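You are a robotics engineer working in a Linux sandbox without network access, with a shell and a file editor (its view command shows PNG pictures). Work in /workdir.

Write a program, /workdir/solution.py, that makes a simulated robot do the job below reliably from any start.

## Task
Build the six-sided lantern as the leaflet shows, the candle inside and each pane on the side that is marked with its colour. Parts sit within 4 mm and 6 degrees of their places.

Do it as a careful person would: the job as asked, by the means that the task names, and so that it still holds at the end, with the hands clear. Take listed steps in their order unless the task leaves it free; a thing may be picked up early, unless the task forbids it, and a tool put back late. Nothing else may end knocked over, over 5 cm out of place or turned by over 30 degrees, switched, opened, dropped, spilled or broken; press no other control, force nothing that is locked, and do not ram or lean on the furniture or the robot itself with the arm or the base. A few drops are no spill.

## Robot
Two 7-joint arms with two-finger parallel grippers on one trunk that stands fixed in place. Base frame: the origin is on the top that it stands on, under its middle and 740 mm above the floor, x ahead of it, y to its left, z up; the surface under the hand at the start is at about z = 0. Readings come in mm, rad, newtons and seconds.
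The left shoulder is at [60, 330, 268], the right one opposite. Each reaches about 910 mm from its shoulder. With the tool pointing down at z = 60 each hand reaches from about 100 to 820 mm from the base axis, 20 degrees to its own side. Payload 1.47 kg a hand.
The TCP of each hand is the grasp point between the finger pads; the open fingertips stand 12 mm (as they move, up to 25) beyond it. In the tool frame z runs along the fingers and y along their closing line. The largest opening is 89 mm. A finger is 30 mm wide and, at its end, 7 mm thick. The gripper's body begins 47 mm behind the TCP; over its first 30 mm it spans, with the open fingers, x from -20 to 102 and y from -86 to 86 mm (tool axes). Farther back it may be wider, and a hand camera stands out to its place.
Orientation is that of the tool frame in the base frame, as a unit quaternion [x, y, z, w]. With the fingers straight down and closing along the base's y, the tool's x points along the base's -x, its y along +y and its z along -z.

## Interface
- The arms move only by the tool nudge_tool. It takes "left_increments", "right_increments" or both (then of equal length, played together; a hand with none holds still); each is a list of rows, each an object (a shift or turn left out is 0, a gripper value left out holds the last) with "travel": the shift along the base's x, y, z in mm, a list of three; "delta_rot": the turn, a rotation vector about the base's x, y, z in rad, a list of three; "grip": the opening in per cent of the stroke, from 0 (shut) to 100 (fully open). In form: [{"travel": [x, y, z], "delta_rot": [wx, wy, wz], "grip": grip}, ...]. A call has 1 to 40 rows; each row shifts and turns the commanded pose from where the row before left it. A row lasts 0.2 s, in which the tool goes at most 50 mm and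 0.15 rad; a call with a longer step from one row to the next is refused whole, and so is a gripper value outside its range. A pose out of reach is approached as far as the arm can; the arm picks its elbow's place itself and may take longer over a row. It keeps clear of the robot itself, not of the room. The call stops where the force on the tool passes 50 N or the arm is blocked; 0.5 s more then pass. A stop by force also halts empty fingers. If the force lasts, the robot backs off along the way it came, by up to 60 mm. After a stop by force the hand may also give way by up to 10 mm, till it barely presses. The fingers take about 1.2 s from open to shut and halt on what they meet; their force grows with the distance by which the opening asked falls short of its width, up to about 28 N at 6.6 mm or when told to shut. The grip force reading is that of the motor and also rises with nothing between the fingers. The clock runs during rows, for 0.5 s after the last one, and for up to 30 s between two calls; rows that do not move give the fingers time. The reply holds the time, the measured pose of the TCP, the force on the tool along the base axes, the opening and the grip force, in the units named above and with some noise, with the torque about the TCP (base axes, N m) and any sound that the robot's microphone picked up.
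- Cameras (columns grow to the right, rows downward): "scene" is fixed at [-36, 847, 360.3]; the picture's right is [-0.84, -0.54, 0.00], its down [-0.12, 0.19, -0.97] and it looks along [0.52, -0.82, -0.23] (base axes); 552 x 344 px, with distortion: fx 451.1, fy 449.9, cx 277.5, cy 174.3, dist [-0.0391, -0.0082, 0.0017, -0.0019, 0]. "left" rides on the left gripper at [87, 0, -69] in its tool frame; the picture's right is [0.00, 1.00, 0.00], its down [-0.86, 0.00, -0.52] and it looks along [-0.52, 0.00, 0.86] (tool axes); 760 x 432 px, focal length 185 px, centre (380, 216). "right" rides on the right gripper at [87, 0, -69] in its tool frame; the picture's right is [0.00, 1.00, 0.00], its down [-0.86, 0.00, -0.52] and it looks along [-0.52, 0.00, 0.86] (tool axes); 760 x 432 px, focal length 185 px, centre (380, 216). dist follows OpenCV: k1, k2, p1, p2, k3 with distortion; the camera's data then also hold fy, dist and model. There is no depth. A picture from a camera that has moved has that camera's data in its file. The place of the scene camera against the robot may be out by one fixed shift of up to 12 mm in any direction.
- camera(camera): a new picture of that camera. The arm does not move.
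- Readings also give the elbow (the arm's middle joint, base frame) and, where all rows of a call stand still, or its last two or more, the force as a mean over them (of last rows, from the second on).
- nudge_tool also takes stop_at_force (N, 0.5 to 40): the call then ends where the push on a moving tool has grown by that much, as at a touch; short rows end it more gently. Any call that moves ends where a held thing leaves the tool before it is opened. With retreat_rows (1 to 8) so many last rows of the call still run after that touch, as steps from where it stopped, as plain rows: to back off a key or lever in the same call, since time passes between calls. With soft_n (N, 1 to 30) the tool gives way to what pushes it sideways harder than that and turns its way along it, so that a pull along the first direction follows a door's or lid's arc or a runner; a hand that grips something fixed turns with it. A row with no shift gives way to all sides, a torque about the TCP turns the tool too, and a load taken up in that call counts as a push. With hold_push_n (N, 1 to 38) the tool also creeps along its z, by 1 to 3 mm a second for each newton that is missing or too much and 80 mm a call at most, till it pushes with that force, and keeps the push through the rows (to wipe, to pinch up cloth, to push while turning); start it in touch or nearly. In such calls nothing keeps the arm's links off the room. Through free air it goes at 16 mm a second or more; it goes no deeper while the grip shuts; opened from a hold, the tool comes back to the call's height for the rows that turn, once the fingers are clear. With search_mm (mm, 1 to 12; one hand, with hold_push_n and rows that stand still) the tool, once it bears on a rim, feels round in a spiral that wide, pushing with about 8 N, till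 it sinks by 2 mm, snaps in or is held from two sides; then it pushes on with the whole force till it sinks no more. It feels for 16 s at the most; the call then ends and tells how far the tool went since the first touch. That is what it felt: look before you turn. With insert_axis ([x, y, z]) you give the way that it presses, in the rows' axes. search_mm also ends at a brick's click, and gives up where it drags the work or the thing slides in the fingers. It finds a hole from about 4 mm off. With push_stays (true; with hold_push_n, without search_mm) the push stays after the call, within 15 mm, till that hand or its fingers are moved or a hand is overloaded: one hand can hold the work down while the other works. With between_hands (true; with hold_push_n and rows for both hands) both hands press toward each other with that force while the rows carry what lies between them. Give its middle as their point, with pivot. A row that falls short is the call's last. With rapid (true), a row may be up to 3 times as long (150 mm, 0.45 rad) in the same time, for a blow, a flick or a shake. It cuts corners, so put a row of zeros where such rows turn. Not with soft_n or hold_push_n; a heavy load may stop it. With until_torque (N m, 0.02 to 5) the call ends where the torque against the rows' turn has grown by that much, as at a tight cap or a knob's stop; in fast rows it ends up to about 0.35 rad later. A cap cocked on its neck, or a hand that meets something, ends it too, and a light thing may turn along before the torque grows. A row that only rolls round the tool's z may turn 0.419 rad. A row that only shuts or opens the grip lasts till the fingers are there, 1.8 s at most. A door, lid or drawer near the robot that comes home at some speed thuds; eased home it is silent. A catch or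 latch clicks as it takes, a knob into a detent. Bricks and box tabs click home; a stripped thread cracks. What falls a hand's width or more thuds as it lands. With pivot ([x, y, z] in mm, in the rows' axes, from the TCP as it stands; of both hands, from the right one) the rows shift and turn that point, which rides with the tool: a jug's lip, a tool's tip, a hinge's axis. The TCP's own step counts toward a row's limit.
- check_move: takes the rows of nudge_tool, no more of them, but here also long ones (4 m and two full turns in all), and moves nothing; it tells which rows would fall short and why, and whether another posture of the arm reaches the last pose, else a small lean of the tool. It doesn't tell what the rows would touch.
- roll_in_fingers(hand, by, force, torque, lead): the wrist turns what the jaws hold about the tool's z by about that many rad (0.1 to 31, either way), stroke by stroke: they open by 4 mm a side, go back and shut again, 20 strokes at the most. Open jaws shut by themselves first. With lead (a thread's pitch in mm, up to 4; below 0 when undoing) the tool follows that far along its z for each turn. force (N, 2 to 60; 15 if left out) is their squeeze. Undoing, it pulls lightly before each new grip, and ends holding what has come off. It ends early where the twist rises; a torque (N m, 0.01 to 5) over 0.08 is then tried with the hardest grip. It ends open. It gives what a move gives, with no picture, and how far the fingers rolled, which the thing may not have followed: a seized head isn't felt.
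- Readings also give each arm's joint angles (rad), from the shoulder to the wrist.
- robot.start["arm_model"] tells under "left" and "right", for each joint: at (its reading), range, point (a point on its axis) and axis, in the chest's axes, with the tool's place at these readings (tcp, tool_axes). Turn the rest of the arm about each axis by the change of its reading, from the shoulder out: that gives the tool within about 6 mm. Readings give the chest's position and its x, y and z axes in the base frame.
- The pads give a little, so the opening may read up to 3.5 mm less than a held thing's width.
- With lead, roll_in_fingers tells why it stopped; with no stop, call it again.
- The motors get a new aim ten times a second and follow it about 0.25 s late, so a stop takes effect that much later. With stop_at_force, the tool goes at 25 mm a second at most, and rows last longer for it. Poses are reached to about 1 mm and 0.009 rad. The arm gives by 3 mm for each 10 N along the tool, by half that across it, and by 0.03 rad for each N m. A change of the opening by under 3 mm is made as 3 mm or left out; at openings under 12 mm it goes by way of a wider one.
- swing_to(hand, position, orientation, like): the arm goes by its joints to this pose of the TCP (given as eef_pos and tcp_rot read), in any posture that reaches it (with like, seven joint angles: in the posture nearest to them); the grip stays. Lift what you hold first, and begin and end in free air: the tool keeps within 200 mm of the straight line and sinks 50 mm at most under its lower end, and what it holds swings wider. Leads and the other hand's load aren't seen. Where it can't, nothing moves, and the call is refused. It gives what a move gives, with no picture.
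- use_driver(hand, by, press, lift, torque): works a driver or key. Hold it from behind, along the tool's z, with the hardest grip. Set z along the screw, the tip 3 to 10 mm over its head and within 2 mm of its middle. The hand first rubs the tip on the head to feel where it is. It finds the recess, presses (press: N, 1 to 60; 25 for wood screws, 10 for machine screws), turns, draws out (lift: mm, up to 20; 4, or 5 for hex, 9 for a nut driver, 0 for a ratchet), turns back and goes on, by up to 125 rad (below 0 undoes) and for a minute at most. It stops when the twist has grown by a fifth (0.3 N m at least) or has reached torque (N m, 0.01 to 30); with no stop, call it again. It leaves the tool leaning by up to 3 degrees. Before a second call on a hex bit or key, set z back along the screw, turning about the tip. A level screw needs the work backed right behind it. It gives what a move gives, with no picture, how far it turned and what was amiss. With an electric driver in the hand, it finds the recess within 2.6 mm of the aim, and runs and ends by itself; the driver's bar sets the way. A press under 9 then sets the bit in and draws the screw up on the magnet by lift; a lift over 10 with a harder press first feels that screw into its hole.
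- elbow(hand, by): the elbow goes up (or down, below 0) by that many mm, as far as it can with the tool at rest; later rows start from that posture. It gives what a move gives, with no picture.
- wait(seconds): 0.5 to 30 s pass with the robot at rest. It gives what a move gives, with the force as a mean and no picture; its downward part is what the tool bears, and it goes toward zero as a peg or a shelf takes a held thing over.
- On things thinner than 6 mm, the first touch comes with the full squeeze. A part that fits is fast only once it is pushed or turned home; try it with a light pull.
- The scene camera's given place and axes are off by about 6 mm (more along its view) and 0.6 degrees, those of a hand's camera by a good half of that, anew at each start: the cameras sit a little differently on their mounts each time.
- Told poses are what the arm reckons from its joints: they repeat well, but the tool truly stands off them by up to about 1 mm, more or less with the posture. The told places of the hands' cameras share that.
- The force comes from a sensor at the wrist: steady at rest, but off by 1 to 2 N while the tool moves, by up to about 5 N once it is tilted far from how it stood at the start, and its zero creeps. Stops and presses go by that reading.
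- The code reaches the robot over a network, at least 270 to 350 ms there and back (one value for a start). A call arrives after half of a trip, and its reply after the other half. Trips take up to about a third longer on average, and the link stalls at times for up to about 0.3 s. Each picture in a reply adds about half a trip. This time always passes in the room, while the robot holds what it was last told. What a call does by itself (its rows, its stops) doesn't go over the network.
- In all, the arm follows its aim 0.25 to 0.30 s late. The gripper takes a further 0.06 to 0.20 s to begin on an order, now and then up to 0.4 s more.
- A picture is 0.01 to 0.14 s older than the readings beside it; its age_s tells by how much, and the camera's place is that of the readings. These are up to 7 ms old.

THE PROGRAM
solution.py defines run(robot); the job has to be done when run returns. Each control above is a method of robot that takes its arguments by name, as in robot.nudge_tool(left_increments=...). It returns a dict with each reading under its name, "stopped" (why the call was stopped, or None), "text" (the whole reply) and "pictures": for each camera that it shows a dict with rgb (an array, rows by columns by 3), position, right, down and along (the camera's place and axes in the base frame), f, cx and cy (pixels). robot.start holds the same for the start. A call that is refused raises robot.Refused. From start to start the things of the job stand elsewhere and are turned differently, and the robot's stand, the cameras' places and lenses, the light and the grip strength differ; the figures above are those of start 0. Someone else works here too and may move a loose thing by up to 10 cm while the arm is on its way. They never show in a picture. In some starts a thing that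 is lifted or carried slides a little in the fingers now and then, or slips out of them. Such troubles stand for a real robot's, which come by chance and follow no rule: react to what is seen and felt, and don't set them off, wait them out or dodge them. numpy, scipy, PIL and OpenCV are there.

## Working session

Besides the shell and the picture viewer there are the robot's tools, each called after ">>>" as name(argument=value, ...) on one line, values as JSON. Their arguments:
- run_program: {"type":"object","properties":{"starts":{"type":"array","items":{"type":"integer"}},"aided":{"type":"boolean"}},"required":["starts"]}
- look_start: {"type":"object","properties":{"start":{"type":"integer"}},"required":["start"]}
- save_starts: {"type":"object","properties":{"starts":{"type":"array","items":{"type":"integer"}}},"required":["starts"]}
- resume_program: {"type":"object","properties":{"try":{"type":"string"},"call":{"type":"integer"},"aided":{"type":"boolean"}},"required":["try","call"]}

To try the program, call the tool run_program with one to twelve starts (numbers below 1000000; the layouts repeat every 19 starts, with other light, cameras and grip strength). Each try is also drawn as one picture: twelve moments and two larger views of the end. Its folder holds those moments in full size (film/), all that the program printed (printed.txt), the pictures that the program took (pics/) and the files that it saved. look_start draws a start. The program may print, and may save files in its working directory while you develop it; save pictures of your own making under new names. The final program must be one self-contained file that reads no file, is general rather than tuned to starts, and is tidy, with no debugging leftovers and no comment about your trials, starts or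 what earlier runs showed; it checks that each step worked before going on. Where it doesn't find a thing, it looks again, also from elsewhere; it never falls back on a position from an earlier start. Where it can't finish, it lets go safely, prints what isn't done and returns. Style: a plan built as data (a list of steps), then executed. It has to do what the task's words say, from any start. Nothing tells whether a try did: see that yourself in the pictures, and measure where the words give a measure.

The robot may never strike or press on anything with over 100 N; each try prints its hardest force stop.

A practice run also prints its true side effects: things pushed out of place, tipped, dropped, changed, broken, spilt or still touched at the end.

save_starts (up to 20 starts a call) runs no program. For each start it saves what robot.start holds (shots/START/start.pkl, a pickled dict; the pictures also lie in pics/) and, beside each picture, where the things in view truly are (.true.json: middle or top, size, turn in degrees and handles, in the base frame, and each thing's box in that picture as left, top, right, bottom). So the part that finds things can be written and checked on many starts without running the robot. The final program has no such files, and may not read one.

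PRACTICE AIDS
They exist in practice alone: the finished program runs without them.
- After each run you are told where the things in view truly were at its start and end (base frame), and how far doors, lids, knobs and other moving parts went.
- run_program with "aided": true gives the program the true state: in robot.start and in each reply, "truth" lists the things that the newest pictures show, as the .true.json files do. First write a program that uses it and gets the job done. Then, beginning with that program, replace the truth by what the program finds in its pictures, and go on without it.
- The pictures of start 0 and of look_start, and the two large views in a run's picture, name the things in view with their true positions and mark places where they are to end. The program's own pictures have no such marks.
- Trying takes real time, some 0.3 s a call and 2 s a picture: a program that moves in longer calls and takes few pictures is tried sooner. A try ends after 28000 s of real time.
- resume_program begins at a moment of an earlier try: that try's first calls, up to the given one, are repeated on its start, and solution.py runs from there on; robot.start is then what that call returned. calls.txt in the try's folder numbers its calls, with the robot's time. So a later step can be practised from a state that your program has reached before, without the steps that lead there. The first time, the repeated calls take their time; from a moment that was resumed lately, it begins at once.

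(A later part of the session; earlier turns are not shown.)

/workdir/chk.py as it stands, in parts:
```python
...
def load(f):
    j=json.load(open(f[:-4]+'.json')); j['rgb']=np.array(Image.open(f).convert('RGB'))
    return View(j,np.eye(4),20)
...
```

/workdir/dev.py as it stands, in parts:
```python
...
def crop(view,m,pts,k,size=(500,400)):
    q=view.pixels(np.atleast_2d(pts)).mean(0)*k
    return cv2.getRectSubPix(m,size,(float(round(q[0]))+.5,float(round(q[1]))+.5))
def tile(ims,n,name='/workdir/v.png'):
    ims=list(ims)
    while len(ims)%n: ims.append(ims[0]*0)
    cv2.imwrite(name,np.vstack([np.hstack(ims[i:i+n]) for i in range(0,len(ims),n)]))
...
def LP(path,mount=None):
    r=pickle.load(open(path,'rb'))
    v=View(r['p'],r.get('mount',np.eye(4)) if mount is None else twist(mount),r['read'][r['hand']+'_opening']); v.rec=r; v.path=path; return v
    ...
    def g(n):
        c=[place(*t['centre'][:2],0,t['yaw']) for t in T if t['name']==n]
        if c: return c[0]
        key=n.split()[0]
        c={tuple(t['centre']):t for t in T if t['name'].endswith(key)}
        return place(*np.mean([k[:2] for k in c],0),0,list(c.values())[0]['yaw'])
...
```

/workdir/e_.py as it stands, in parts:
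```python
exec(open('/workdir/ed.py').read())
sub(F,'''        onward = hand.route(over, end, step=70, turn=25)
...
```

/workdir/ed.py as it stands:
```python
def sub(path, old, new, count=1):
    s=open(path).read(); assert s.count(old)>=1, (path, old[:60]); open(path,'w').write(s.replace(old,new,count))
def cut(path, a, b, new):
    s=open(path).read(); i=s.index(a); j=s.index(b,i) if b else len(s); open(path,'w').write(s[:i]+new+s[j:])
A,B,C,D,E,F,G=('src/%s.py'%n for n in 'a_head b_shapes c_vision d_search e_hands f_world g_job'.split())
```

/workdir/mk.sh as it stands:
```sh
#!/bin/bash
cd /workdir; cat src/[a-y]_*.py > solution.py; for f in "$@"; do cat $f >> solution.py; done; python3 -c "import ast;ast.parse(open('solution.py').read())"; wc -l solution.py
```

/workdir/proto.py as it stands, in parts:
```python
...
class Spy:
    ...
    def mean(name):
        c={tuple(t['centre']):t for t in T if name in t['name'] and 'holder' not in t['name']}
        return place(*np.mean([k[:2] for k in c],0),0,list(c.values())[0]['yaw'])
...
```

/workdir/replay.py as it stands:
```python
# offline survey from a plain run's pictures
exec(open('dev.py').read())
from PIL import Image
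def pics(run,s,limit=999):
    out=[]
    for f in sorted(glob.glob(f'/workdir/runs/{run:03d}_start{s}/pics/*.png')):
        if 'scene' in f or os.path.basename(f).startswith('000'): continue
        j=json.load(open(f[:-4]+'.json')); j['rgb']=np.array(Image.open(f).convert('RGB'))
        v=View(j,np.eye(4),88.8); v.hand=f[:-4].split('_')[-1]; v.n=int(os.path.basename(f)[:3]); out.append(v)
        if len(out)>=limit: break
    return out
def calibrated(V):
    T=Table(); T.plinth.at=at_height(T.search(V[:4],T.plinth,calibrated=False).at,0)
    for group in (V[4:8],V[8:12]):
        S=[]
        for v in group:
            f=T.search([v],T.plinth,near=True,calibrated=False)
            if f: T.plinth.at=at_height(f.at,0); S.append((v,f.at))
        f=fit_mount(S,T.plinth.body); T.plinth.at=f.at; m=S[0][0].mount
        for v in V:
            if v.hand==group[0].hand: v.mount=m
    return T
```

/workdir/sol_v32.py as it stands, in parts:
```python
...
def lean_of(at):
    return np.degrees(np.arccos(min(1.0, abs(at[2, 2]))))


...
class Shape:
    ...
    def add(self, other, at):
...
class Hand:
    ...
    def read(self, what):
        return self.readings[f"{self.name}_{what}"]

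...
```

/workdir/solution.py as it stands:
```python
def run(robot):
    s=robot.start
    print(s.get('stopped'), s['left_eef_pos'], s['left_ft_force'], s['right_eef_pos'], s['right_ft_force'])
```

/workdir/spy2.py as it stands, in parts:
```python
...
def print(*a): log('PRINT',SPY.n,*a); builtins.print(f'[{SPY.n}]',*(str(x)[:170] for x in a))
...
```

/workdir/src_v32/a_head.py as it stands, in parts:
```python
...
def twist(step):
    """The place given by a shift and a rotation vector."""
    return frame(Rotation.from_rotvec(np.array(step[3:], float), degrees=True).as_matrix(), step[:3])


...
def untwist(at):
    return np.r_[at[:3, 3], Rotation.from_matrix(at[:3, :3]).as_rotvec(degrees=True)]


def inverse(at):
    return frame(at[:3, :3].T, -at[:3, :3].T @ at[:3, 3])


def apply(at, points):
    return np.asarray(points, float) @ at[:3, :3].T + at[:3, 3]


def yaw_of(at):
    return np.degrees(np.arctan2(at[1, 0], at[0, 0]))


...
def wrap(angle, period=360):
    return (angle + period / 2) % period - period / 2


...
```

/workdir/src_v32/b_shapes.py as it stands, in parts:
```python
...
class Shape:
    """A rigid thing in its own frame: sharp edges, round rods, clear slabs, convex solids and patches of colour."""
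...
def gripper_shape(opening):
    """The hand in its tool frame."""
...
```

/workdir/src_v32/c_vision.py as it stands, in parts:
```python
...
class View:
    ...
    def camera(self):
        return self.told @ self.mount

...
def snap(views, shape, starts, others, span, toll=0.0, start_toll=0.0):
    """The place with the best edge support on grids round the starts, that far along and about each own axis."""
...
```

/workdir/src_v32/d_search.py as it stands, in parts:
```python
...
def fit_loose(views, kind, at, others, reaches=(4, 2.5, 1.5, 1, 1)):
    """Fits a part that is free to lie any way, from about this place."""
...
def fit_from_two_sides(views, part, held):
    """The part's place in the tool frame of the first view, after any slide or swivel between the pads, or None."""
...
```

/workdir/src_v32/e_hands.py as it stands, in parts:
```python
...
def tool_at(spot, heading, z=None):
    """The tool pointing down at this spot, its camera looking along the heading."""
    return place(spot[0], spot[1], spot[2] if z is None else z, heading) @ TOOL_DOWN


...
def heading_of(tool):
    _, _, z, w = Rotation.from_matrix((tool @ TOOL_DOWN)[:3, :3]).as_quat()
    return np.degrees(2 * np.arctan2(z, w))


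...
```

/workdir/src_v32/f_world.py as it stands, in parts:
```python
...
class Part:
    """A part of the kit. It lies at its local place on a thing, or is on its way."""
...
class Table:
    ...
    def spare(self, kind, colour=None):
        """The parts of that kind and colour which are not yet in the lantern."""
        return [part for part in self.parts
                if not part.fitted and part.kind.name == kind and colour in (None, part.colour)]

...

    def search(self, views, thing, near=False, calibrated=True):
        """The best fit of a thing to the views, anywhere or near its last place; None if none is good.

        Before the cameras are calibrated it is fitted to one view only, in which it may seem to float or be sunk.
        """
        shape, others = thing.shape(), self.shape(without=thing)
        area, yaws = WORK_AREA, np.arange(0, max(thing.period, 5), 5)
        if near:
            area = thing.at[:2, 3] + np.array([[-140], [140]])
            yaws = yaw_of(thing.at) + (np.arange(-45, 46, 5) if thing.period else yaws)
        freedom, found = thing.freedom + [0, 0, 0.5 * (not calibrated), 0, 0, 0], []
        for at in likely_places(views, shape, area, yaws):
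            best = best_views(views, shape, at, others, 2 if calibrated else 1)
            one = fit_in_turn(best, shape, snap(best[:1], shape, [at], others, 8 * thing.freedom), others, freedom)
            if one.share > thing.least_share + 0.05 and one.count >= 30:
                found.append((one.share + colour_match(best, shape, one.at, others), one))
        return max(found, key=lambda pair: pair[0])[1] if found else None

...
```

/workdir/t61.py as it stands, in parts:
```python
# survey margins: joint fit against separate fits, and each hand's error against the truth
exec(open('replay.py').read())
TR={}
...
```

```bash
cd /workdir && ./mk.sh && cmp solution.py sol_v32.py && cat > t65.py <<'EOF'
exec(open('replay.py').read())
V={v.n:v for v in pics(42,93)}
ims=[]
for a,b in ((276,277),(286,287),(308,309),(360,361),(400,401),(454,455),(486,487),(532,533)):
    for n in (a,b):
        v=V[n]; m=cv2.resize(v.rgb[...,::-1],None,fx=1.5,fy=1.5,interpolation=cv2.INTER_CUBIC)
        m=crop(v,m,[V[a].tool[:3,3]+V[a].tool[:3,2]*45],1.5,(310,330)); cv2.putText(m,'%d lean %.0f'%(n,lean_of(V[a].tool)),(3,20),0,0.7,(0,0,255),2); ims.append(m)
tile(ims,4)
EOF
python3 t65.py; cat dev.py | head -50
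```

```text
1979 solution.py
import pickle,glob,sys,os,json
for f in sorted(glob.glob('/workdir/src/[a-y]_*.py')): exec(compile(open(f).read(),f,'exec'))
np.set_printoptions(precision=2,suppress=True,linewidth=200)
def pose_str(at): return '%.2f %.2f %.2f yaw %.2f lean %.2f'%(*at[:3,3],yaw_of(at),lean_of(at))
def draw(view,items,others=None,k=2,grip=False):
    m=cv2.resize(view.rgb[...,::-1].astype(np.uint8),None,fx=k,fy=k,interpolation=cv2.INTER_CUBIC)
    for shape,at in items:
        p,_=shape.outline(apply(inverse(at),view.camera[:3,3])); p=apply(at,p)
        ok=view.shows(p,Shape().add(shape,at),others or Shape())
        for q in view.pixels(p[ok]): cv2.circle(m,tuple(np.rint(((q+.5)*k-.5)*4).astype(int).tolist()),2,(255,255,0),-1,cv2.LINE_AA,2)
    if grip:
        for c,_ in view.gripper.solids[2:]:
            cv2.polylines(m,[cv2.convexHull(np.rint(view.pixels(c)*k).astype(np.int32))],True,(0,0,255))
    return m
def crop(view,m,pts,k,size=(500,400)):
    q=view.pixels(np.atleast_2d(pts)).mean(0)*k
    return cv2.getRectSubPix(m,size,(float(round(q[0]))+.5,float(round(q[1]))+.5))
def tile(ims,n,name='/workdir/v.png'):
    ims=list(ims)
    while len(ims)%n: ims.append(ims[0]*0)
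    cv2.imwrite(name,np.vstack([np.hstack(ims[i:i+n]) for i in range(0,len(ims),n)]))
def LV(run,n,mount=None):
    r=pickle.load(open(glob.glob(f'/workdir/runs/{run:03d}_*/p{n:03d}.pkl')[0],'rb'))
    v=View(r['p'],r.get('mount',np.eye(4)) if mount is None else twist(mount),r['read'][r['hand']+'_opening']); v.rec=r; return v
def ortho(v,at,hw,hh,s):
    j,i=np.meshgrid(np.arange(-hw,hw,s),np.arange(hh,-hh,-s))
    q=v.pixels(apply(at,np.stack([j,i,0*j],-1))).astype(np.float32)
    return cv2.remap(v.rgb[...,::-1].astype(np.uint8),q[...,0],q[...,1],cv2.INTER_CUBIC)
def LP(path,mount=None):
    r=pickle.load(open(path,'rb'))
    v=View(r['p'],r.get('mount',np.eye(4)) if mount is None else twist(mount),r['read'][r['hand']+'_opening']); v.rec=r; v.path=path; return v
def LS(run,s,n): return LP(f'/workdir/runs/{run:03d}_start{s}/p{n:03d}.pkl')
def tags(run,s):
    return sorted((int(os.path.basename(f)[1:-4]),pickle.load(open(f,'rb'))['tag']) for f in glob.glob(f'/workdir/runs/{run:03d}_start{s}/p*.pkl'))
def truth_of(d):
    T=[]
    for f in sorted(glob.glob(d+'/p*.pkl'))[:12]: T+=pickle.load(open(f,'rb'))['truth']
    def g(n):
        c=[place(*t['centre'][:2],0,t['yaw']) for t in T if t['name']==n]
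        if c: return c[0]
        key=n.split()[0]
        c={tuple(t['centre']):t for t in T if t['name'].endswith(key)}
        return place(*np.mean([k[:2] for k in c],0),0,list(c.values())[0]['yaw'])
    return {k:g(n) for k,n in dict(plinth='lantern plinth',posts='post holder',panes='pane holder',candle='flameless votive',roof='lantern roof').items()}
def dirs():
    D={}
    for d in sorted(glob.glob('/workdir/runs/01[45]_start*')): D[int(d.split('start')[-1])]=d
    return [D[k] for k in sorted(D)]
def surveys(d): return [LP(f) for f in sorted(glob.glob(d+'/p*.pkl'))[:4]]
def twelve(d):
```

View /workdir/v.png

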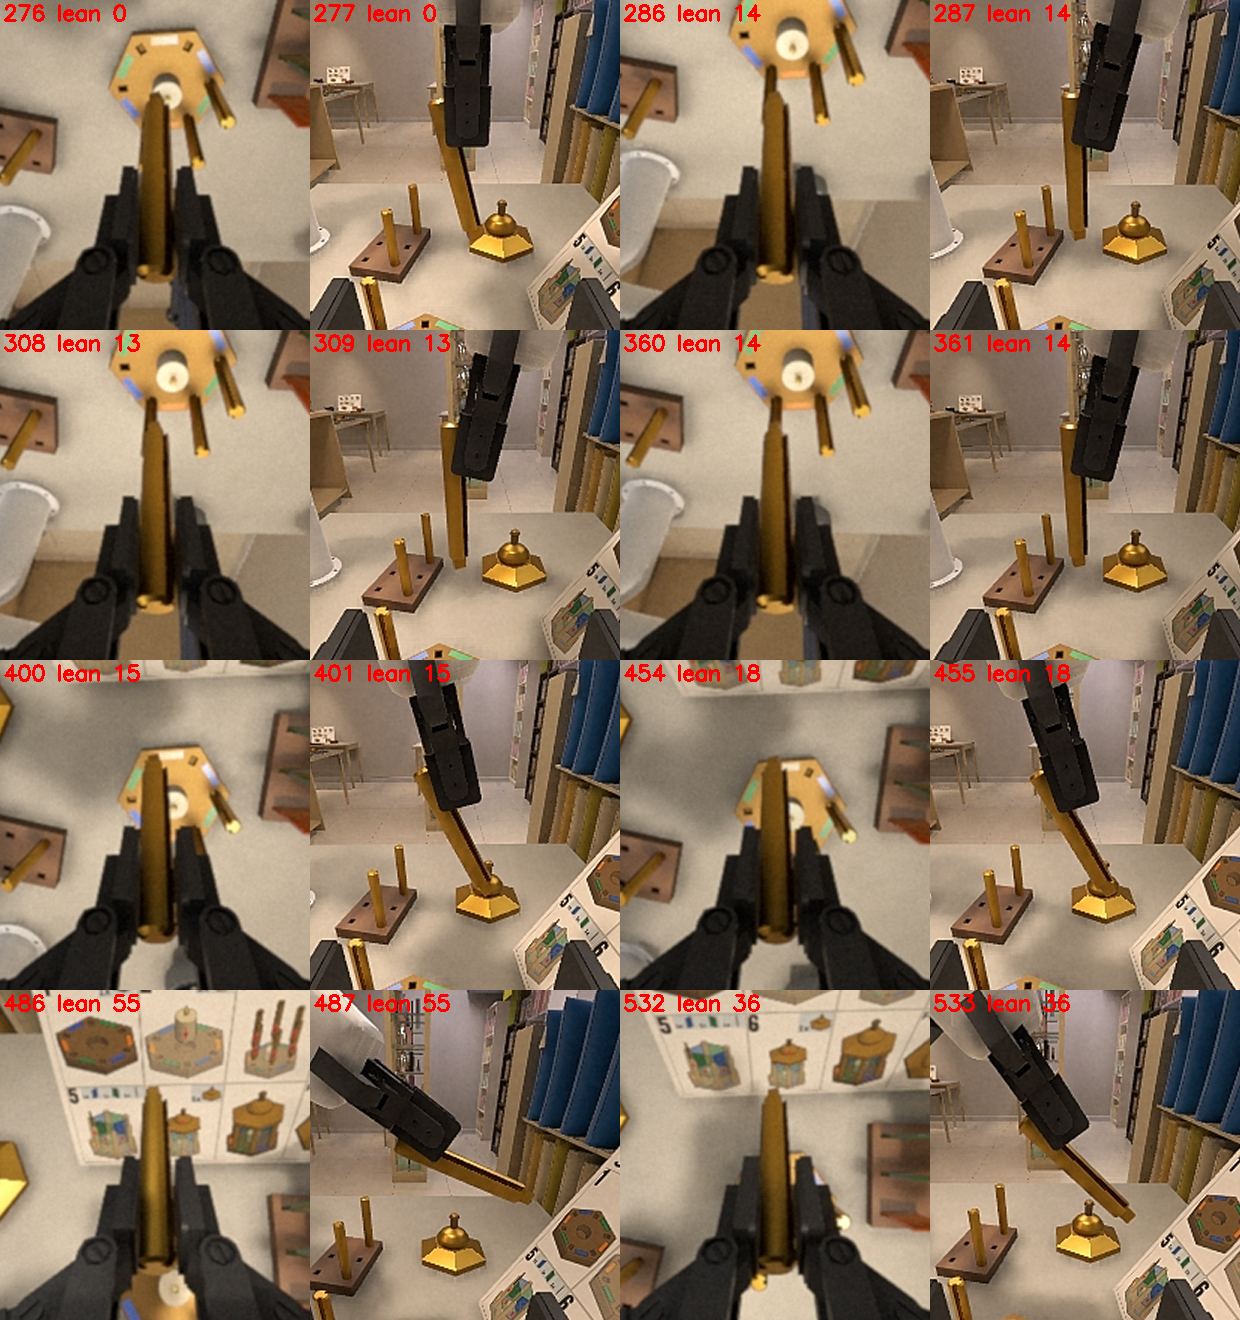

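```bash
cd /workdir && cat mkheld.py; grep -l held.pkl *.py; cat > t66.py <<'EOF'
exec(open('replay.py').read())
import time
A=pics(42,93); T=calibrated(A); V={v.n:v for v in A}
for v in A[14:]:
    if v.hand=='left': v.gripper=Shape().add(gripper_shape(17),v.tool)
seat=min((T.plinth.at@s for s in SOCKETS),key=lambda a:gap(a,V[261].tool))
turn=wrap(heading_of(V[261].tool)-yaw_of(seat)); print('turn',turn)
held0=inverse(tool_at([0,0,107],30*round(turn/30)))
part=T.spare('post')[0]
pairs=[(a.n,b.n) for a,b in zip(A,A[1:]) if 270<a.n<560 and b.hand=='right']
pickle.dump([([V[a],V[b]],held0) for a,b in pairs],open('held93.pkl','wb')) if 0 else None
if __name__=='__main__':
    held=held0
    for a,b in pairs:
        t=time.time(); r=fit_from_two_sides([V[a],V[b]],part,held)
        if r is not None:
            f=fit([V[a],V[b]],part.kind.rough,V[a].tool@r,V[a].gripper,np.ones(6)*.1,reaches=(1,1))
            held=r; print(a,untwist(r@inverse(held0)).round(1),'%.2f'%f.share,f.count,'%.1fs'%(time.time()-t))
        else: print(a,None)
EOF
python3 t66.py
```

```text
exec(open('dev.py').read())
D=[]
for d in sorted(glob.glob('/workdir/runs/01[45]_start*')):
    cur=None
    for f in sorted(glob.glob(d+'/p*.pkl')):
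        r=pickle.load(open(f,'rb'))
        if r['tag'] not in('gripped','place_hi','place_mid','aside','place_roof','stuck'): continue
        v=LP(f); tool=v.tool
        c=[t for t in r['truth'] if t['name'].split()[-1] in('post','pane','votive','roof')]
        t=min(c,key=lambda t:np.linalg.norm(apply(tool,[0,0,35])-t['centre']))
        kind=t['name'].split()[-1]; h=dict(post=124,pane=108,votive=t['size'][2],roof=t['size'][2])[kind]
        loc=apply(inverse(tool),t['centre'])
        if np.linalg.norm(loc-[0,0,35])>60: continue
        rec=dict(f=f,tag=r['tag'],kind=kind,centre=loc,yaw=wrap(t['yaw']-heading_of(tool)),tilt=t['tilt'],name=t['name'])
        if r['tag']=='gripped':
            held=inverse(tool)@place(*t['centre'][:2],t['centre'][2]-h/2,t['yaw']); cur=dict(kind=kind,held=held,pics=[rec]); D.append(cur)
        elif cur and cur['kind']==kind: cur['pics'].append(rec)
pickle.dump(D,open('held.pkl','wb')); print(len(D))
for c in D:
    a=c['pics'][0]
    for b in c['pics'][1:]:
        dc=b['centre']-a['centre']; dy=wrap(b['yaw']-a['yaw'])
        if np.linalg.norm(dc)>2.5 or abs(dy)>2.5 or b['tilt']>1: print(b['f'][14:],c['kind'],b['tag'],dc,round(dy,1),b['tilt'])
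mkheld.py
t10.py
t11.py
t9.py
turn -26.430927016639828
276 [-9.6 -1.4 36.2 -0.8 13.4  0.1] 0.63 153 1.2s
286 [-9.6 -1.8 37.4 -1.  13.1  0.1] 0.63 152 1.3s
308 [-9.5 -1.8 37.8 -1.  13.7  0.1] 0.67 152 1.3s
318 [-8.2 -1.6 43.9 -1.6 13.   0.2] 0.60 154 1.3s
328 [-8.3 -1.7 42.1 -1.8 12.9  0.2] 0.60 153 1.3s
350 [-5.8 -1.3 53.2 -2.2 13.3  0.2] 0.57 166 1.3s
360 [-15.1  -0.4  86.8  -1.9 -13.4  -0.2] 0.59 166 1.4s
400 [-66.1  -1.3  93.1  -2.1 -50.3  -1. ] 0.64 163 1.3s
414 [-102.8    0.5  101.2   -1.6  -60.2   -0.9] 0.58 166 1.3s
442 None
454 [-104.9    0.6  101.4   -2.1  -60.4   -1.2] 0.64 132 1.2s
472 [-106.5    0.8  121.3   -2.4  -50.6   -1.1] 0.62 146 1.3s
486 [-43.8   2.  163.6  -2.4 -25.5  -0.5] 0.60 119 1.2s
497 [-118.5    1.8  119.6   -1.7  -54.9   -0.7] 0.70 142 1.2s
520 [-99.8   0.6 170.7  -2.2 -34.6  -0.5] 0.61 166 1.1s
532 [-27.1   1.5 217.4  -0.4 -11.5   0.2] 0.78 107 1.1s
553 [ 23.5   3.2 253.7   0.1   2.5   0.2] 0.61 164 1.2s
```

```bash
cd /workdir && cat > t67.py <<'EOF'
exec(open('dev.py').read())
S=[]
for d in sorted(glob.glob('/workdir/runs/0[2-4]*_start*')):
    F=sorted(glob.glob(d+'/p*.pkl'),key=lambda f:int(os.path.basename(f)[1:-4]))
    R=[]
    for f in F:
        r=pickle.load(open(f,'rb')); R.append((f,r['tag'],r['hand'],r.get('state'),r.get('truth')))
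    k=0
    while k<len(R):
        f,tag,hand,st,tr=R[k]
        if st and st.get('part') is not None and (tag.startswith('inspect') or tag.startswith('pass_over')):
            n=2 if tag.startswith('inspect') else 4
            grp=R[k:k+n]
            if len(grp)==n and all(g[1]==tag and g[2]!=hand for g in grp[1:]):
                j=k
                while j>0 and not any(w in R[j-1][1] for w in('close_in','take')) : j-=1
                taken=next(x[3]['as_taken'] for x in R[j:k+1] if x[3]['part']==st['part'] and x[2]==hand)
                S.append(dict(files=[g[0] for g in grp],taken=taken,known=st['as_taken'],part=st['parts'][st['part']][:2],truth=[t for g in grp for t in g[4] or []]))
                k+=n-1
        k+=1
pickle.dump(S,open('twosides.pkl','wb'))
from collections import Counter
print(len(S),Counter((s['part'][0],len(s['files']),bool(s['truth'])) for s in S))
EOF
time python3 t67.py; nproc; grep -n "known\b\|\.seemed\|\.hold(" solution.py | grep -v unexplained
```

```text
220 Counter({('pane', 2, True): 114, ('pane', 4, True): 53, ('post', 4, True): 39, ('post', 2, True): 7, ('candle', 4, True): 6, ('candle', 2, True): 1})
2
3:Every part is found with the hand cameras by fitting its known shape to the pictures. Lengths are in mm, angles
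207:    """A post of which it is not known how it is turned about its axis."""
556:    """Votes for each pixel: for the part's colour in patches of its size, unless a known part accounts for it."""
560:    for other in known:
736:ELBOW_ROOM = 130.0          # what stands beside the robot is unknown, so the elbows stay this close or as they began
862:        self.known = self.seemed = self.held = None         # its place in the tool frame: see hold and has_slid
1066:        self.known = self.held = held
1067:        self.seemed = held if seemed is None else seemed
1073:        seems = fit_in_hand(view, self.part, self.known, others)
1074:        if seems is None or np.linalg.norm(seems[:3, 3] - self.seemed[:3, 3]) > 4:
1076:        self.held = seems @ inverse(self.seemed) @ self.known
1277:        known = [other for other in self.parts if other.thing and other is not part]
1701:        held = fit_from_two_sides(views, part, hand.known)
1703:            hand.hold(held, fit_in_hand(views[0], part, held, self.table.shape()))
1743:        hand.hold(place(miss[0], 0, miss[2]) @ inverse(grip.tool))
1773:        giver.hold(held)
real	0m11.902s
user	0m2.877s
sys	0m3.825s
```

```bash
cd /workdir && cat > t68.py <<'EOF'
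exec(open('replay.py').read())
import time
from multiprocessing import Pool
cv2.setNumThreads(1)
MID=dict(post=62,pane=54,candle=34,roof=51); KEY=dict(post='post',pane='pane',candle='votive',roof='roof')
def search(views,part,held,asides):
    tool, fingers, down = views[0].tool, views[0].gripper, -held[:3, 2]
    shape, starts = Shape().add(part.kind.rough, held), [tool]
    for swivels,aside in product(np.array_split(np.arange(-45, 46, 3), 5),asides):
        trials = [tool @ twist([*slide * down + aside*np.cross([0,1,0],down), 0, swivel, 0]) for slide in range(-6, 37, 6) for swivel in swivels]
        starts.append(snap(views, shape, trials, fingers, [8, 0, 4, 0, 0, 0]))
    fits = [fit_loose(views, part.kind, at @ held, fingers, reaches=(2.5, 1.5, 1, 1)) for at in starts]
    return fits
def one(k):
    s=S[k]; V=[LP(f) for f in s['files']]
    part=Part(s['part'][0],Seat(None,None,0)); part.colour=s['part'][1]; n=part.kind.name
    T=[t for t in s['truth'] if t['name'].endswith(KEY[n])]
    c0=apply(V[0].tool@s['known'],[0,0,MID[n]])
    if not T: return None
    t=min(T,key=lambda t:np.linalg.norm(c0-t['centre']))
    if np.linalg.norm(c0-t['centre'])>70: return None
    rng=np.random.default_rng(k); out=[]
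    move=twist([rng.uniform(-22,22),0,rng.uniform(-4,4),0,rng.uniform(-25,25),0]) if len(V)==2 else np.eye(4)
    for held in (s['taken'],inverse(move)@s['taken'])[:1+(len(V)==2)]:
        t0=time.process_time(); fits=search(V,part,held,(0,-16,16))
        out.append([(f.share,f.count,np.linalg.norm(apply(f.at,[0,0,MID[n]])-t['centre']),lean_of(f.at)-min(t['tilt'],180-t['tilt'])) for f in fits])
    return k,n,len(V),time.process_time()-t0,out
S=pickle.load(open('twosides.pkl','rb'))
if __name__=='__main__':
    with Pool(2) as p: R=[r for r in p.map(one,range(len(S)),1) if r]
    pickle.dump(R,open('t68.pkl','wb'))
EOF
OMP_NUM_THREADS=1 OPENBLAS_NUM_THREADS=1 timeout 570 python3 - <<'EOF'
exec(open('t66.py').read().split("if __name__")[0]); V93=V
src=open('t68.py').read(); exec(src[src.index('def search'):src.index('def one')])
for a,b in pairs:
    t=time.time(); fits=sorted(search([V[a],V[b]],part,held0,(0,-16,16)),key=lambda f:-f.share)
    f=fits[0]; print(a,untwist(inverse(V[a].tool)@f.at@inverse(held0)).round(1),[(round(f.share,2),f.count) for f in fits[:5]],'%.1fs'%(time.time()-t))
EOF
```

```text
turn -26.430927016639828
276 [-15.4  -0.5   9.9   0.1  12.7  -0. ] [(np.float64(0.76), 142), (np.float64(0.65), 153), (np.float64(0.64), 139), (np.float64(0.61), 115), (np.float64(0.57), 140)] 3.5s
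286 [-15.2   1.   10.8   1.1  12.7  -0.1] [(np.float64(0.79), 142), (np.float64(0.62), 159), (np.float64(0.57), 155), (np.float64(0.53), 148), (np.float64(0.53), 154)] 3.4s
308 [-15.3   0.5  10.8   1.   12.8  -0.1] [(np.float64(0.82), 140), (np.float64(0.6), 160), (np.float64(0.59), 156), (np.float64(0.56), 141), (np.float64(0.55), 146)] 3.2s
318 [-15.5   0.6  10.9   1.   12.8  -0.1] [(np.float64(0.82), 143), (np.float64(0.54), 152), (np.float64(0.54), 145), (np.float64(0.54), 162), (np.float64(0.54), 151)] 3.1s
328 [-15.5  -0.2  10.    0.4  12.8  -0. ] [(np.float64(0.75), 134), (np.float64(0.61), 151), (np.float64(0.56), 155), (np.float64(0.52), 151), (np.float64(0.5), 147)] 3.2s
350 [-15.5  -0.4  10.1   0.4  12.7  -0. ] [(np.float64(0.77), 138), (np.float64(0.59), 147), (np.float64(0.56), 153), (np.float64(0.56), 148), (np.float64(0.52), 151)] 3.1s
360 [-15.4  -0.1   9.8   0.2  12.5  -0. ] [(np.float64(0.76), 135), (np.float64(0.57), 151), (np.float64(0.57), 145), (np.float64(0.55), 154), (np.float64(0.55), 146)] 3.3s
400 [-16.4  -0.6  10.1   0.6  11.9  -0.1] [(np.float64(0.81), 143), (np.float64(0.6), 149), (np.float64(0.58), 148), (np.float64(0.58), 143), (np.float64(0.57), 150)] 3.7s
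414 [-16.6  -1.3  11.    0.1  11.6  -0. ] [(np.float64(0.79), 138), (np.float64(0.79), 137), (np.float64(0.59), 123), (np.float64(0.58), 79), (np.float64(0.56), 140)] 3.8s
442 [-17.7  -1.1  10.8   0.3  11.9  -0. ] [(np.float64(0.83), 138), (np.float64(0.83), 138), (np.float64(0.57), 127), (np.float64(0.54), 92), (np.float64(0.54), 133)] 3.9s
454 [-17.1  -1.3  10.1   0.   11.6  -0. ] [(np.float64(0.81), 140), (np.float64(0.73), 141), (np.float64(0.58), 151), (np.float64(0.55), 149), (np.float64(0.53), 139)] 3.6s
472 [-15.5  -1.5  12.5  -0.1  10.    0. ] [(np.float64(0.84), 140), (np.float64(0.81), 142), (np.float64(0.59), 151), (np.float64(0.57), 148), (np.float64(0.55), 113)] 3.5s
486 [-17.1  -1.5  11.5   0.   11.1   0. ] [(np.float64(0.8), 138), (np.float64(0.74), 144), (np.float64(0.55), 130), (np.float64(0.55), 154), (np.float64(0.51), 134)] 3.9s
497 [-17.1  -1.2  10.3   0.3  11.3  -0. ] [(np.float64(0.83), 139), (np.float64(0.81), 144), (np.float64(0.64), 148), (np.float64(0.6), 149), (np.float64(0.58), 146)] 3.6s
520 [-17.4  -1.1  10.9   0.5  10.9  -0. ] [(np.float64(0.79), 140), (np.float64(0.78), 139), (np.float64(0.57), 123), (np.float64(0.56), 121), (np.float64(0.56), 142)] 3.9s
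532 [-16.9  -1.4  11.4   0.3  10.6  -0. ] [(np.float64(0.86), 140), (np.float64(0.84), 140), (np.float64(0.59), 148), (np.float64(0.58), 153), (np.float64(0.57), 161)] 3.7s
553 [-17.3  -0.9  10.3   0.5  10.9  -0.1] [(np.float64(0.79), 141), (np.float64(0.63), 145), (np.float64(0.58), 151), (np.float64(0.57), 148), (np.float64(0.56), 148)] 3.5s
```

```bash
cd /workdir && OMP_NUM_THREADS=1 OPENBLAS_NUM_THREADS=1 python3 t68.py && echo done
```

```text
Still running in the background as job /tmp/bash_jobs.1000/54612bb24ef2 (pid 31988).
```

```bash
cd /workdir; for i in $(seq 110); do [ -f /tmp/bash_jobs.1000/54612bb24ef2/rc ] && break; sleep 5; done; cat /tmp/bash_jobs.1000/54612bb24ef2/{rc,stdout,stderr}; ls -la t68.pkl; cmp solution.py sol_v32.py
```

```text
0
done
-rw-r--r-- 1 agent agent 347484 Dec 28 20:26 t68.pkl
```

```bash
cd /workdir && python3 - <<'EOF'
import pickle,numpy as np
from collections import defaultdict
R=pickle.load(open('t68.pkl','rb')); print(len(R),'cpu',np.mean([r[3] for r in R]).round(1),np.max([r[3] for r in R]).round(1))
G=defaultdict(list)
for k,n,nv,t,out in R:
    for j,fits in enumerate(out):
        f=np.array(fits); old=f[[0]+list(range(1,16,3))]
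        G[n,nv,'shifted' if j else 'as is'].append((k,old[old[:,0].argmax()],f[f[:,0].argmax()]))
for key,L in sorted(G.items()):
    s=f'{key} n={len(L)}'
    for i,name in ((1,'old'),(2,'new')):
        A=np.array([l[i] for l in L]); ok=(A[:,2]<4)
        s+=f' | {name}: right {ok.sum()} (share min {A[ok,0].min() if ok.any() else 0:.2f} 5% {np.percentile(A[ok,0],5) if ok.any() else 0:.2f}), wrong>0.55 {((~ok)&(A[:,0]>.55)).sum()} >0.68 {((~ok)&(A[:,0]>.68)).sum()}'
    print(s)
    for k,o,nw in L:
        if nw[2]>=4 or nw[0]<0.7: print('     ',k,'old',o.round(2),'new',nw.round(2))
EOF
```

```text
220 cpu 4.8 8.0
('candle', 2, 'as is') n=1 | old: right 1 (share min 0.83 5% 0.83), wrong>0.55 0 >0.68 0 | new: right 1 (share min 0.83 5% 0.83), wrong>0.55 0 >0.68 0
('candle', 2, 'shifted') n=1 | old: right 0 (share min 0.00 5% 0.00), wrong>0.55 0 >0.68 0 | new: right 1 (share min 0.72 5% 0.72), wrong>0.55 0 >0.68 0
('candle', 4, 'as is') n=6 | old: right 6 (share min 0.69 5% 0.69), wrong>0.55 0 >0.68 0 | new: right 6 (share min 0.69 5% 0.69), wrong>0.55 0 >0.68 0
      36 old [  0.69 283.     1.34   3.6 ] new [  0.69 283.     1.34   3.6 ]
      117 old [  0.7  281.     0.83   1.33] new [  0.7  281.     0.83   1.33]
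('pane', 2, 'as is') n=114 | old: right 114 (share min 0.87 5% 0.91), wrong>0.55 0 >0.68 0 | new: right 114 (share min 0.87 5% 0.92), wrong>0.55 0 >0.68 0
('pane', 2, 'shifted') n=114 | old: right 83 (share min 0.54 5% 0.72), wrong>0.55 30 >0.68 19 | new: right 113 (share min 0.87 5% 0.91), wrong>0.55 1 >0.68 1
      38 old [  0.77 154.    36.19  -0.27] new [  0.77 154.    36.19  -0.27]
('pane', 4, 'as is') n=53 | old: right 43 (share min 0.61 5% 0.65), wrong>0.55 10 >0.68 10 | new: right 43 (share min 0.61 5% 0.65), wrong>0.55 10 >0.68 10
      7 old [  0.62 291.     0.81  -0.37] new [  0.62 291.     0.81  -0.37]
      34 old [  0.66 266.     0.34   0.56] new [  0.66 266.     0.34   0.56]
      40 old [  0.67 276.     1.97   1.41] new [  0.67 276.     1.97   1.41]
      79 old [  0.61 286.     1.24   1.03] new [  0.61 286.     1.24   1.03]
      85 old [  0.65 294.     1.95   0.71] new [  0.65 294.     1.95   0.71]
      87 old [  0.83 235.     5.     0.81] new [  0.83 235.     5.     0.81]
      88 old [  0.85 233.     6.74   0.29] new [  0.85 233.     6.74   0.29]
      89 old [  0.84 233.     6.68   0.75] new [  0.84 233.     6.68   0.75]
      90 old [  0.89 237.     4.84   0.34] new [  0.89 237.     4.84   0.34]
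      91 old [  0.84 239.     7.07   0.67] new [  0.84 239.     7.07   0.67]
      92 old [  0.85 233.     6.46   0.25] new [  0.85 233.     6.46   0.25]
      93 old [  0.85 233.     6.53   0.27] new [  0.85 233.     6.53   0.27]
      94 old [  0.89 232.     6.26   0.38] new [  0.89 232.     6.26   0.38]
      95 old [  0.86 246.     5.93  -1.49] new [  0.86 246.     5.93  -1.49]
      96 old [ 8.60e-01  2.37e+02  7.59e+00 -1.70e-01] new [ 8.60e-01  2.37e+02  7.59e+00 -1.70e-01]
      184 old [  0.68 263.     1.65   0.59] new [  0.68 263.     1.65   0.59]
('post', 2, 'as is') n=7 | old: right 5 (share min 0.74 5% 0.75), wrong>0.55 2 >0.68 2 | new: right 5 (share min 0.74 5% 0.75), wrong>0.55 2 >0.68 2
      30 old [  0.8  138.     5.76   0.95] new [  0.8  138.     5.76   0.95]
      31 old [  0.82 130.     4.15   1.25] new [  0.82 130.     4.15   1.25]
('post', 2, 'shifted') n=7 | old: right 3 (share min 0.71 5% 0.71), wrong>0.55 4 >0.68 3 | new: right 4 (share min 0.71 5% 0.72), wrong>0.55 3 >0.68 3
      30 old [  0.69 125.     9.14   3.26] new [  0.78 138.     5.77   1.04]
      31 old [  0.7  122.    11.49   3.33] new [  0.8  136.     4.46   0.22]
      214 old [  0.73 125.     2.96   1.25] new [  0.73 134.    15.36   1.62]
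('post', 4, 'as is') n=39 | old: right 39 (share min 0.62 5% 0.65), wrong>0.55 0 >0.68 0 | new: right 39 (share min 0.62 5% 0.65), wrong>0.55 0 >0.68 0
      16 old [6.80e-01 2.74e+02 1.79e+00 1.00e-02] new [6.80e-01 2.74e+02 1.79e+00 1.00e-02]
      25 old [  0.65 263.     2.16   0.69] new [  0.65 263.     2.16   0.69]
      52 old [  0.62 255.     1.94   0.4 ] new [  0.62 255.     1.94   0.4 ]
      56 old [  0.69 257.     2.41  -0.28] new [  0.69 257.     2.41  -0.28]
      78 old [  0.63 276.     1.61  -0.57] new [  0.63 276.     1.61  -0.57]
      83 old [ 6.80e-01  2.94e+02  2.45e+00 -2.70e-01] new [ 6.80e-01  2.94e+02  2.45e+00 -2.70e-01]
      198 old [  0.66 241.     0.91   0.72] new [  0.66 241.     0.91   0.72]
      219 old [  0.7  259.     0.81   0.53] new [  0.7  259.     0.81   0.53]
```

```bash
cd /workdir && python3 - <<'EOF'
exec(open('/workdir/ed.py').read())
import glob
def where(s): return [f for f in sorted(glob.glob('/workdir/src/[a-y]_*.py')) if s in open(f).read()][0]
old='''    shape, starts = Shape().add(part.kind.rough, held), [tool]
    for swivels in np.array_split(np.arange(-45, 46, 3), 5):
        trials = [tool @ twist([*slide * down, 0, swivel, 0]) for slide in range(-6, 37, 6) for swivel in swivels]
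'''
new='''    shape, starts = Shape().add(part.kind.rough, held), [tool]
    for swivels, aside in product(np.array_split(np.arange(-45, 46, 3), 5), (0, -16, 16)):
        slides = [by * down + np.cross([0, aside, 0], down) for by in range(-6, 37, 6)]
        trials = [tool @ twist([*slide, 0, swivel, 0]) for slide in slides for swivel in swivels]
'''
sub(where(old),old,new)
old='held = fit_from_two_sides(views, part, hand.known)'
sub(where(old),old,'held = fit_from_two_sides(views, part, inverse(hand.grasp.tool))')
EOF
./mk.sh && diff solution.py sol_v32.py; python3 t66.py | tail -5; ./mk.sh spy.py
```

```text
1980 solution.py
720,722c720,721
<     for swivels, aside in product(np.array_split(np.arange(-45, 46, 3), 5), (0, -16, 16)):
<         slides = [by * down + np.cross([0, aside, 0], down) for by in range(-6, 37, 6)]
<         trials = [tool @ twist([*slide, 0, swivel, 0]) for slide in slides for swivel in swivels]
---
>     for swivels in np.array_split(np.arange(-45, 46, 3), 5):
>         trials = [tool @ twist([*slide * down, 0, swivel, 0]) for slide in range(-6, 37, 6) for swivel in swivels]
1702c1701
<         held = fit_from_two_sides(views, part, inverse(hand.grasp.tool))
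---
>         held = fit_from_two_sides(views, part, hand.known)
486 [-16.5   1.   11.4   1.8  10.8   0. ] 0.75 144 3.6s
497 [-16.2   1.   11.    1.7  10.6   0. ] 0.80 145 3.3s
520 [-16.5   1.1  11.2   1.9  10.3   0. ] 0.77 144 3.5s
532 [-16.5   1.1  11.2   1.9  10.4   0. ] 0.78 145 3.5s
553 [-16.6   1.1  11.5   1.9  10.4   0. ] 0.78 144 3.4s
2061 solution.py
```

>>> run_program(starts=[93], aided=true)

```text
start 93: the program ran to its end; ended at 896 s after 454 calls; force stops 0; side effects: none; picture: runs/051_start93/film.png
truly, at the start (base frame, mm): lantern plinth middle [366.0, 42.0, 11.0], turned -26.0 degrees; lantern post middle [257.0, 358.0, 70.0], turned -103.0 degrees; lantern post middle [245.0, 304.0, 70.0], turned -103.0 degrees; lantern post middle [232.0, 250.0, 70.0], turned -103.0 degrees; lantern post middle [316.0, 344.0, 70.0], turned -103.0 degrees; lantern post middle [303.0, 290.0, 70.0], turned -103.0 degrees; lantern post middle [291.0, 237.0, 70.0], turned -103.0 degrees; orange pane middle [354.0, -127.0, 62.0], turned -93.0 degrees; green pane middle [408.0, -129.0, 62.0], turned -93.0 degrees; blue pane middle [350.0, -211.0, 62.0], turned -93.0 degrees; orange pane middle [460.0, -216.0, 62.0], turned -93.0 degrees; green pane middle [460.0, -132.0, 62.0], turned -93.0 degrees; blue pane middle [405.0, -213.0, 62.0], turned -93.0 degrees; flameless votive middle [221.0, 164.0, 34.0], turned -90.0 degrees; lantern roof middle [493.0, 341.0, 51.0], turned -30.0 degrees; pane holder middle [405.0, -171.0, 12.0], turned -93.0 degrees
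truly, at the end (base frame, mm): lantern plinth middle [367.0, 42.0, 11.0], turned -26.0 degrees; lantern post middle [370.0, -18.0, 70.0], turned -87.0 degrees; lantern post middle [313.0, 68.0, 70.0], turned 154.0 degrees; lantern post middle [317.0, 9.0, 70.0], turned -146.0 degrees; lantern post middle [420.0, 15.0, 70.0], turned -26.0 degrees; lantern post middle [363.0, 102.0, 70.0], turned 94.0 degrees; lantern post middle [417.0, 75.0, 70.0], turned 34.0 degrees; orange pane middle [315.0, 39.0, 76.0], turned -86.0 degrees; green pane middle [344.0, -5.0, 76.0], turned 153.0 degrees; blue pane middle [395.0, -1.0, 76.0], turned -147.0 degrees; orange pane middle [419.0, 45.0, 76.0], turned -87.0 degrees; green pane middle [389.0, 89.0, 76.0], turned 153.0 degrees; blue pane middle [338.0, 85.0, 76.0], turned -146.0 degrees; lantern roof middle [368.0, 42.0, 173.0], turned -86.0 degrees; pane holder middle [404.0, -171.0, 12.0], turned -93.0 degrees; post holder middle [274.0, 297.0, 11.0], turned -103.0 degrees
[134] TWO SIDES post s0.37 [ -0.5   1.4 -24.7   0.1   0.3   0. ] [421.  55. 240.] err [ 1.1 -0.8  0.5] lean 0.6/1 yaw -90/-90
[454] The lantern is built.
time 895.5 cpu 27
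```

```bash
cd /workdir && cat > solution.py <<'EOF'
import numpy as np
def run(robot):
    r=robot.start; p0=np.array(r['right_eef_pos']); print(p0,r['right_ft_force'])
    out=[]
    for k in range(14):
        r=robot.nudge_tool(right_increments=[{'travel':[0,0,-1.0]},{'travel':[0,0,0]},{'travel':[0,0,0]}])
        out.append('%.1f:%s'%(r['right_eef_pos'][2],np.round(r['right_ft_force']).astype(int).tolist())+('!' if r['stopped'] else ''))
        if r['right_ft_force'][2]>10: break
    print(' '.join(out))
    rng=np.random.default_rng(0); out=[]
    for k in range(60):
        d=p0+[*rng.normal(0,0.5,2),0]-r['right_eef_pos']
        r=robot.nudge_tool(right_increments=[{'travel':(d/3).tolist()}]*3)
        r=robot.nudge_tool(right_increments=[{'travel':[0,0,-1.5]}]*11,stop_at_force=8)
        s=r['stopped'] or ''
        out.append('%.1f'%r['right_eef_pos'][2]+('' if 'was asked' in s else '<'+s[:90]+'>'))
    print(' '.join(out))
    robot.camera(camera='right')
EOF
```

```text
(no output)
```

>>> resume_program(try="runs/043_start100", call=358)

```text
start 100: the program ran to its end; ended at 992 s after 135 calls; force stops 0; side effects: hex pane5 is still touched; picture: runs/052_start100/film.png
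truly, at the start (base frame, mm): lantern plinth middle [319.0, 146.0, 11.0], turned 169.0 degrees; lantern post middle [209.0, 437.0, 70.0], turned -73.0 degrees; lantern post middle [225.0, 385.0, 70.0], turned -73.0 degrees; lantern post middle [241.0, 332.0, 70.0], turned -73.0 degrees; lantern post middle [266.0, 455.0, 70.0], turned -73.0 degrees; lantern post middle [283.0, 402.0, 70.0], turned -73.0 degrees; lantern post middle [299.0, 350.0, 70.0], turned -73.0 degrees; orange pane middle [353.0, -1.0, 62.0], turned -109.0 degrees; green pane middle [404.0, -19.0, 62.0], turned -109.0 degrees; blue pane middle [325.0, -80.0, 62.0], turned -109.0 degrees; orange pane middle [429.0, -117.0, 62.0], turned -109.0 degrees; green pane middle [453.0, -36.0, 62.0], turned -109.0 degrees; blue pane middle [377.0, -98.0, 62.0], turned -109.0 degrees; lantern roof middle [451.0, 418.0, 51.0], turned 23.0 degrees; leaflet middle [609.0, 45.0, 133.0], turned -93.0 degrees; post holder middle [254.0, 393.0, 11.0], turned -73.0 degrees
truly, at the end (base frame, mm): lantern plinth middle [319.0, 145.0, 11.0], turned 170.0 degrees; lantern post middle [339.0, 88.0, 70.0], turned -70.0 degrees; lantern post middle [280.0, 99.0, 70.0], turned -130.0 degrees; lantern post middle [260.0, 155.0, 70.0], turned 170.0 degrees; lantern post middle [378.0, 134.0, 70.0], turned -10.0 degrees; lantern post middle [299.0, 201.0, 70.0], turned 110.0 degrees; lantern post middle [357.0, 191.0, 70.0], turned 51.0 degrees; orange pane middle [353.0, -1.0, 62.0], turned -109.0 degrees; green pane middle [310.0, 93.0, 76.0], turned -9.0 degrees; blue pane middle [358.0, 111.0, 76.0], turned -129.0 degrees; orange pane middle [270.0, 126.0, 76.0], turned -69.0 degrees; green pane middle [453.0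, -36.0, 62.0], turned -109.0 degrees; blue pane middle [280.0, 178.0, 76.0], turned -131.0 degrees; flameless votive middle [319.0, 145.0, 42.0], turned -140.0 degrees; lantern roof middle [451.0, 418.0, 51.0], turned 23.0 degrees; post holder middle [254.0, 393.0, 11.0], turned -73.0 degrees
[281.1 180.2 118.2] [0.2, -0.3, -0.8]
116.8:[0, 0, -1] 115.7:[0, 0, -1] 115.8:[0, 0, -1] 114.5:[0, 0, -1] 113.5:[0, 0, -1] 112.4:[0, 0, -1] 111.9:[0, 0, 1] 111.9:[0, -1, 2] 112.0:[0, -1, 4] 112.0:[0, -2, 6] 112.0:[1, -2, 7] 111.8:[0, -1, 8] 111.8:[0, -2, 10] 111.8:[0, -3, 12]
111.9 111.9 111.9 111.8 111.6 111.9 111.7 111.7 111.7 111.5 111.5 111.7 111.7 111.6 111.7 111.7 111.7 111.8 111.7 111.8 111.8 111.5 111.7 111.6 111.5 111.6 111.5 111.7 111.5 111.5 111.6 111.7 111.6 111.6 111.6 111.4 111.5 111.3 111.3 111.3 111.6 111.4 111.4 111.3 111.5 111.4 111.4 111.5 110.8 110.6 110.8 110.8 110.9 111.0 110.8 110.9 111.0 110.9 110.6 110.7
```

```bash
cd /workdir && ./mk.sh && cp solution.py sol_v33.py && cp -r src src_v33 && awk 'length>120' solution.py | wc -l && grep -n -i -E "truth|open\(|pickle|start [0-9]|debug" solution.py
```

```text
1980 solution.py
0
```

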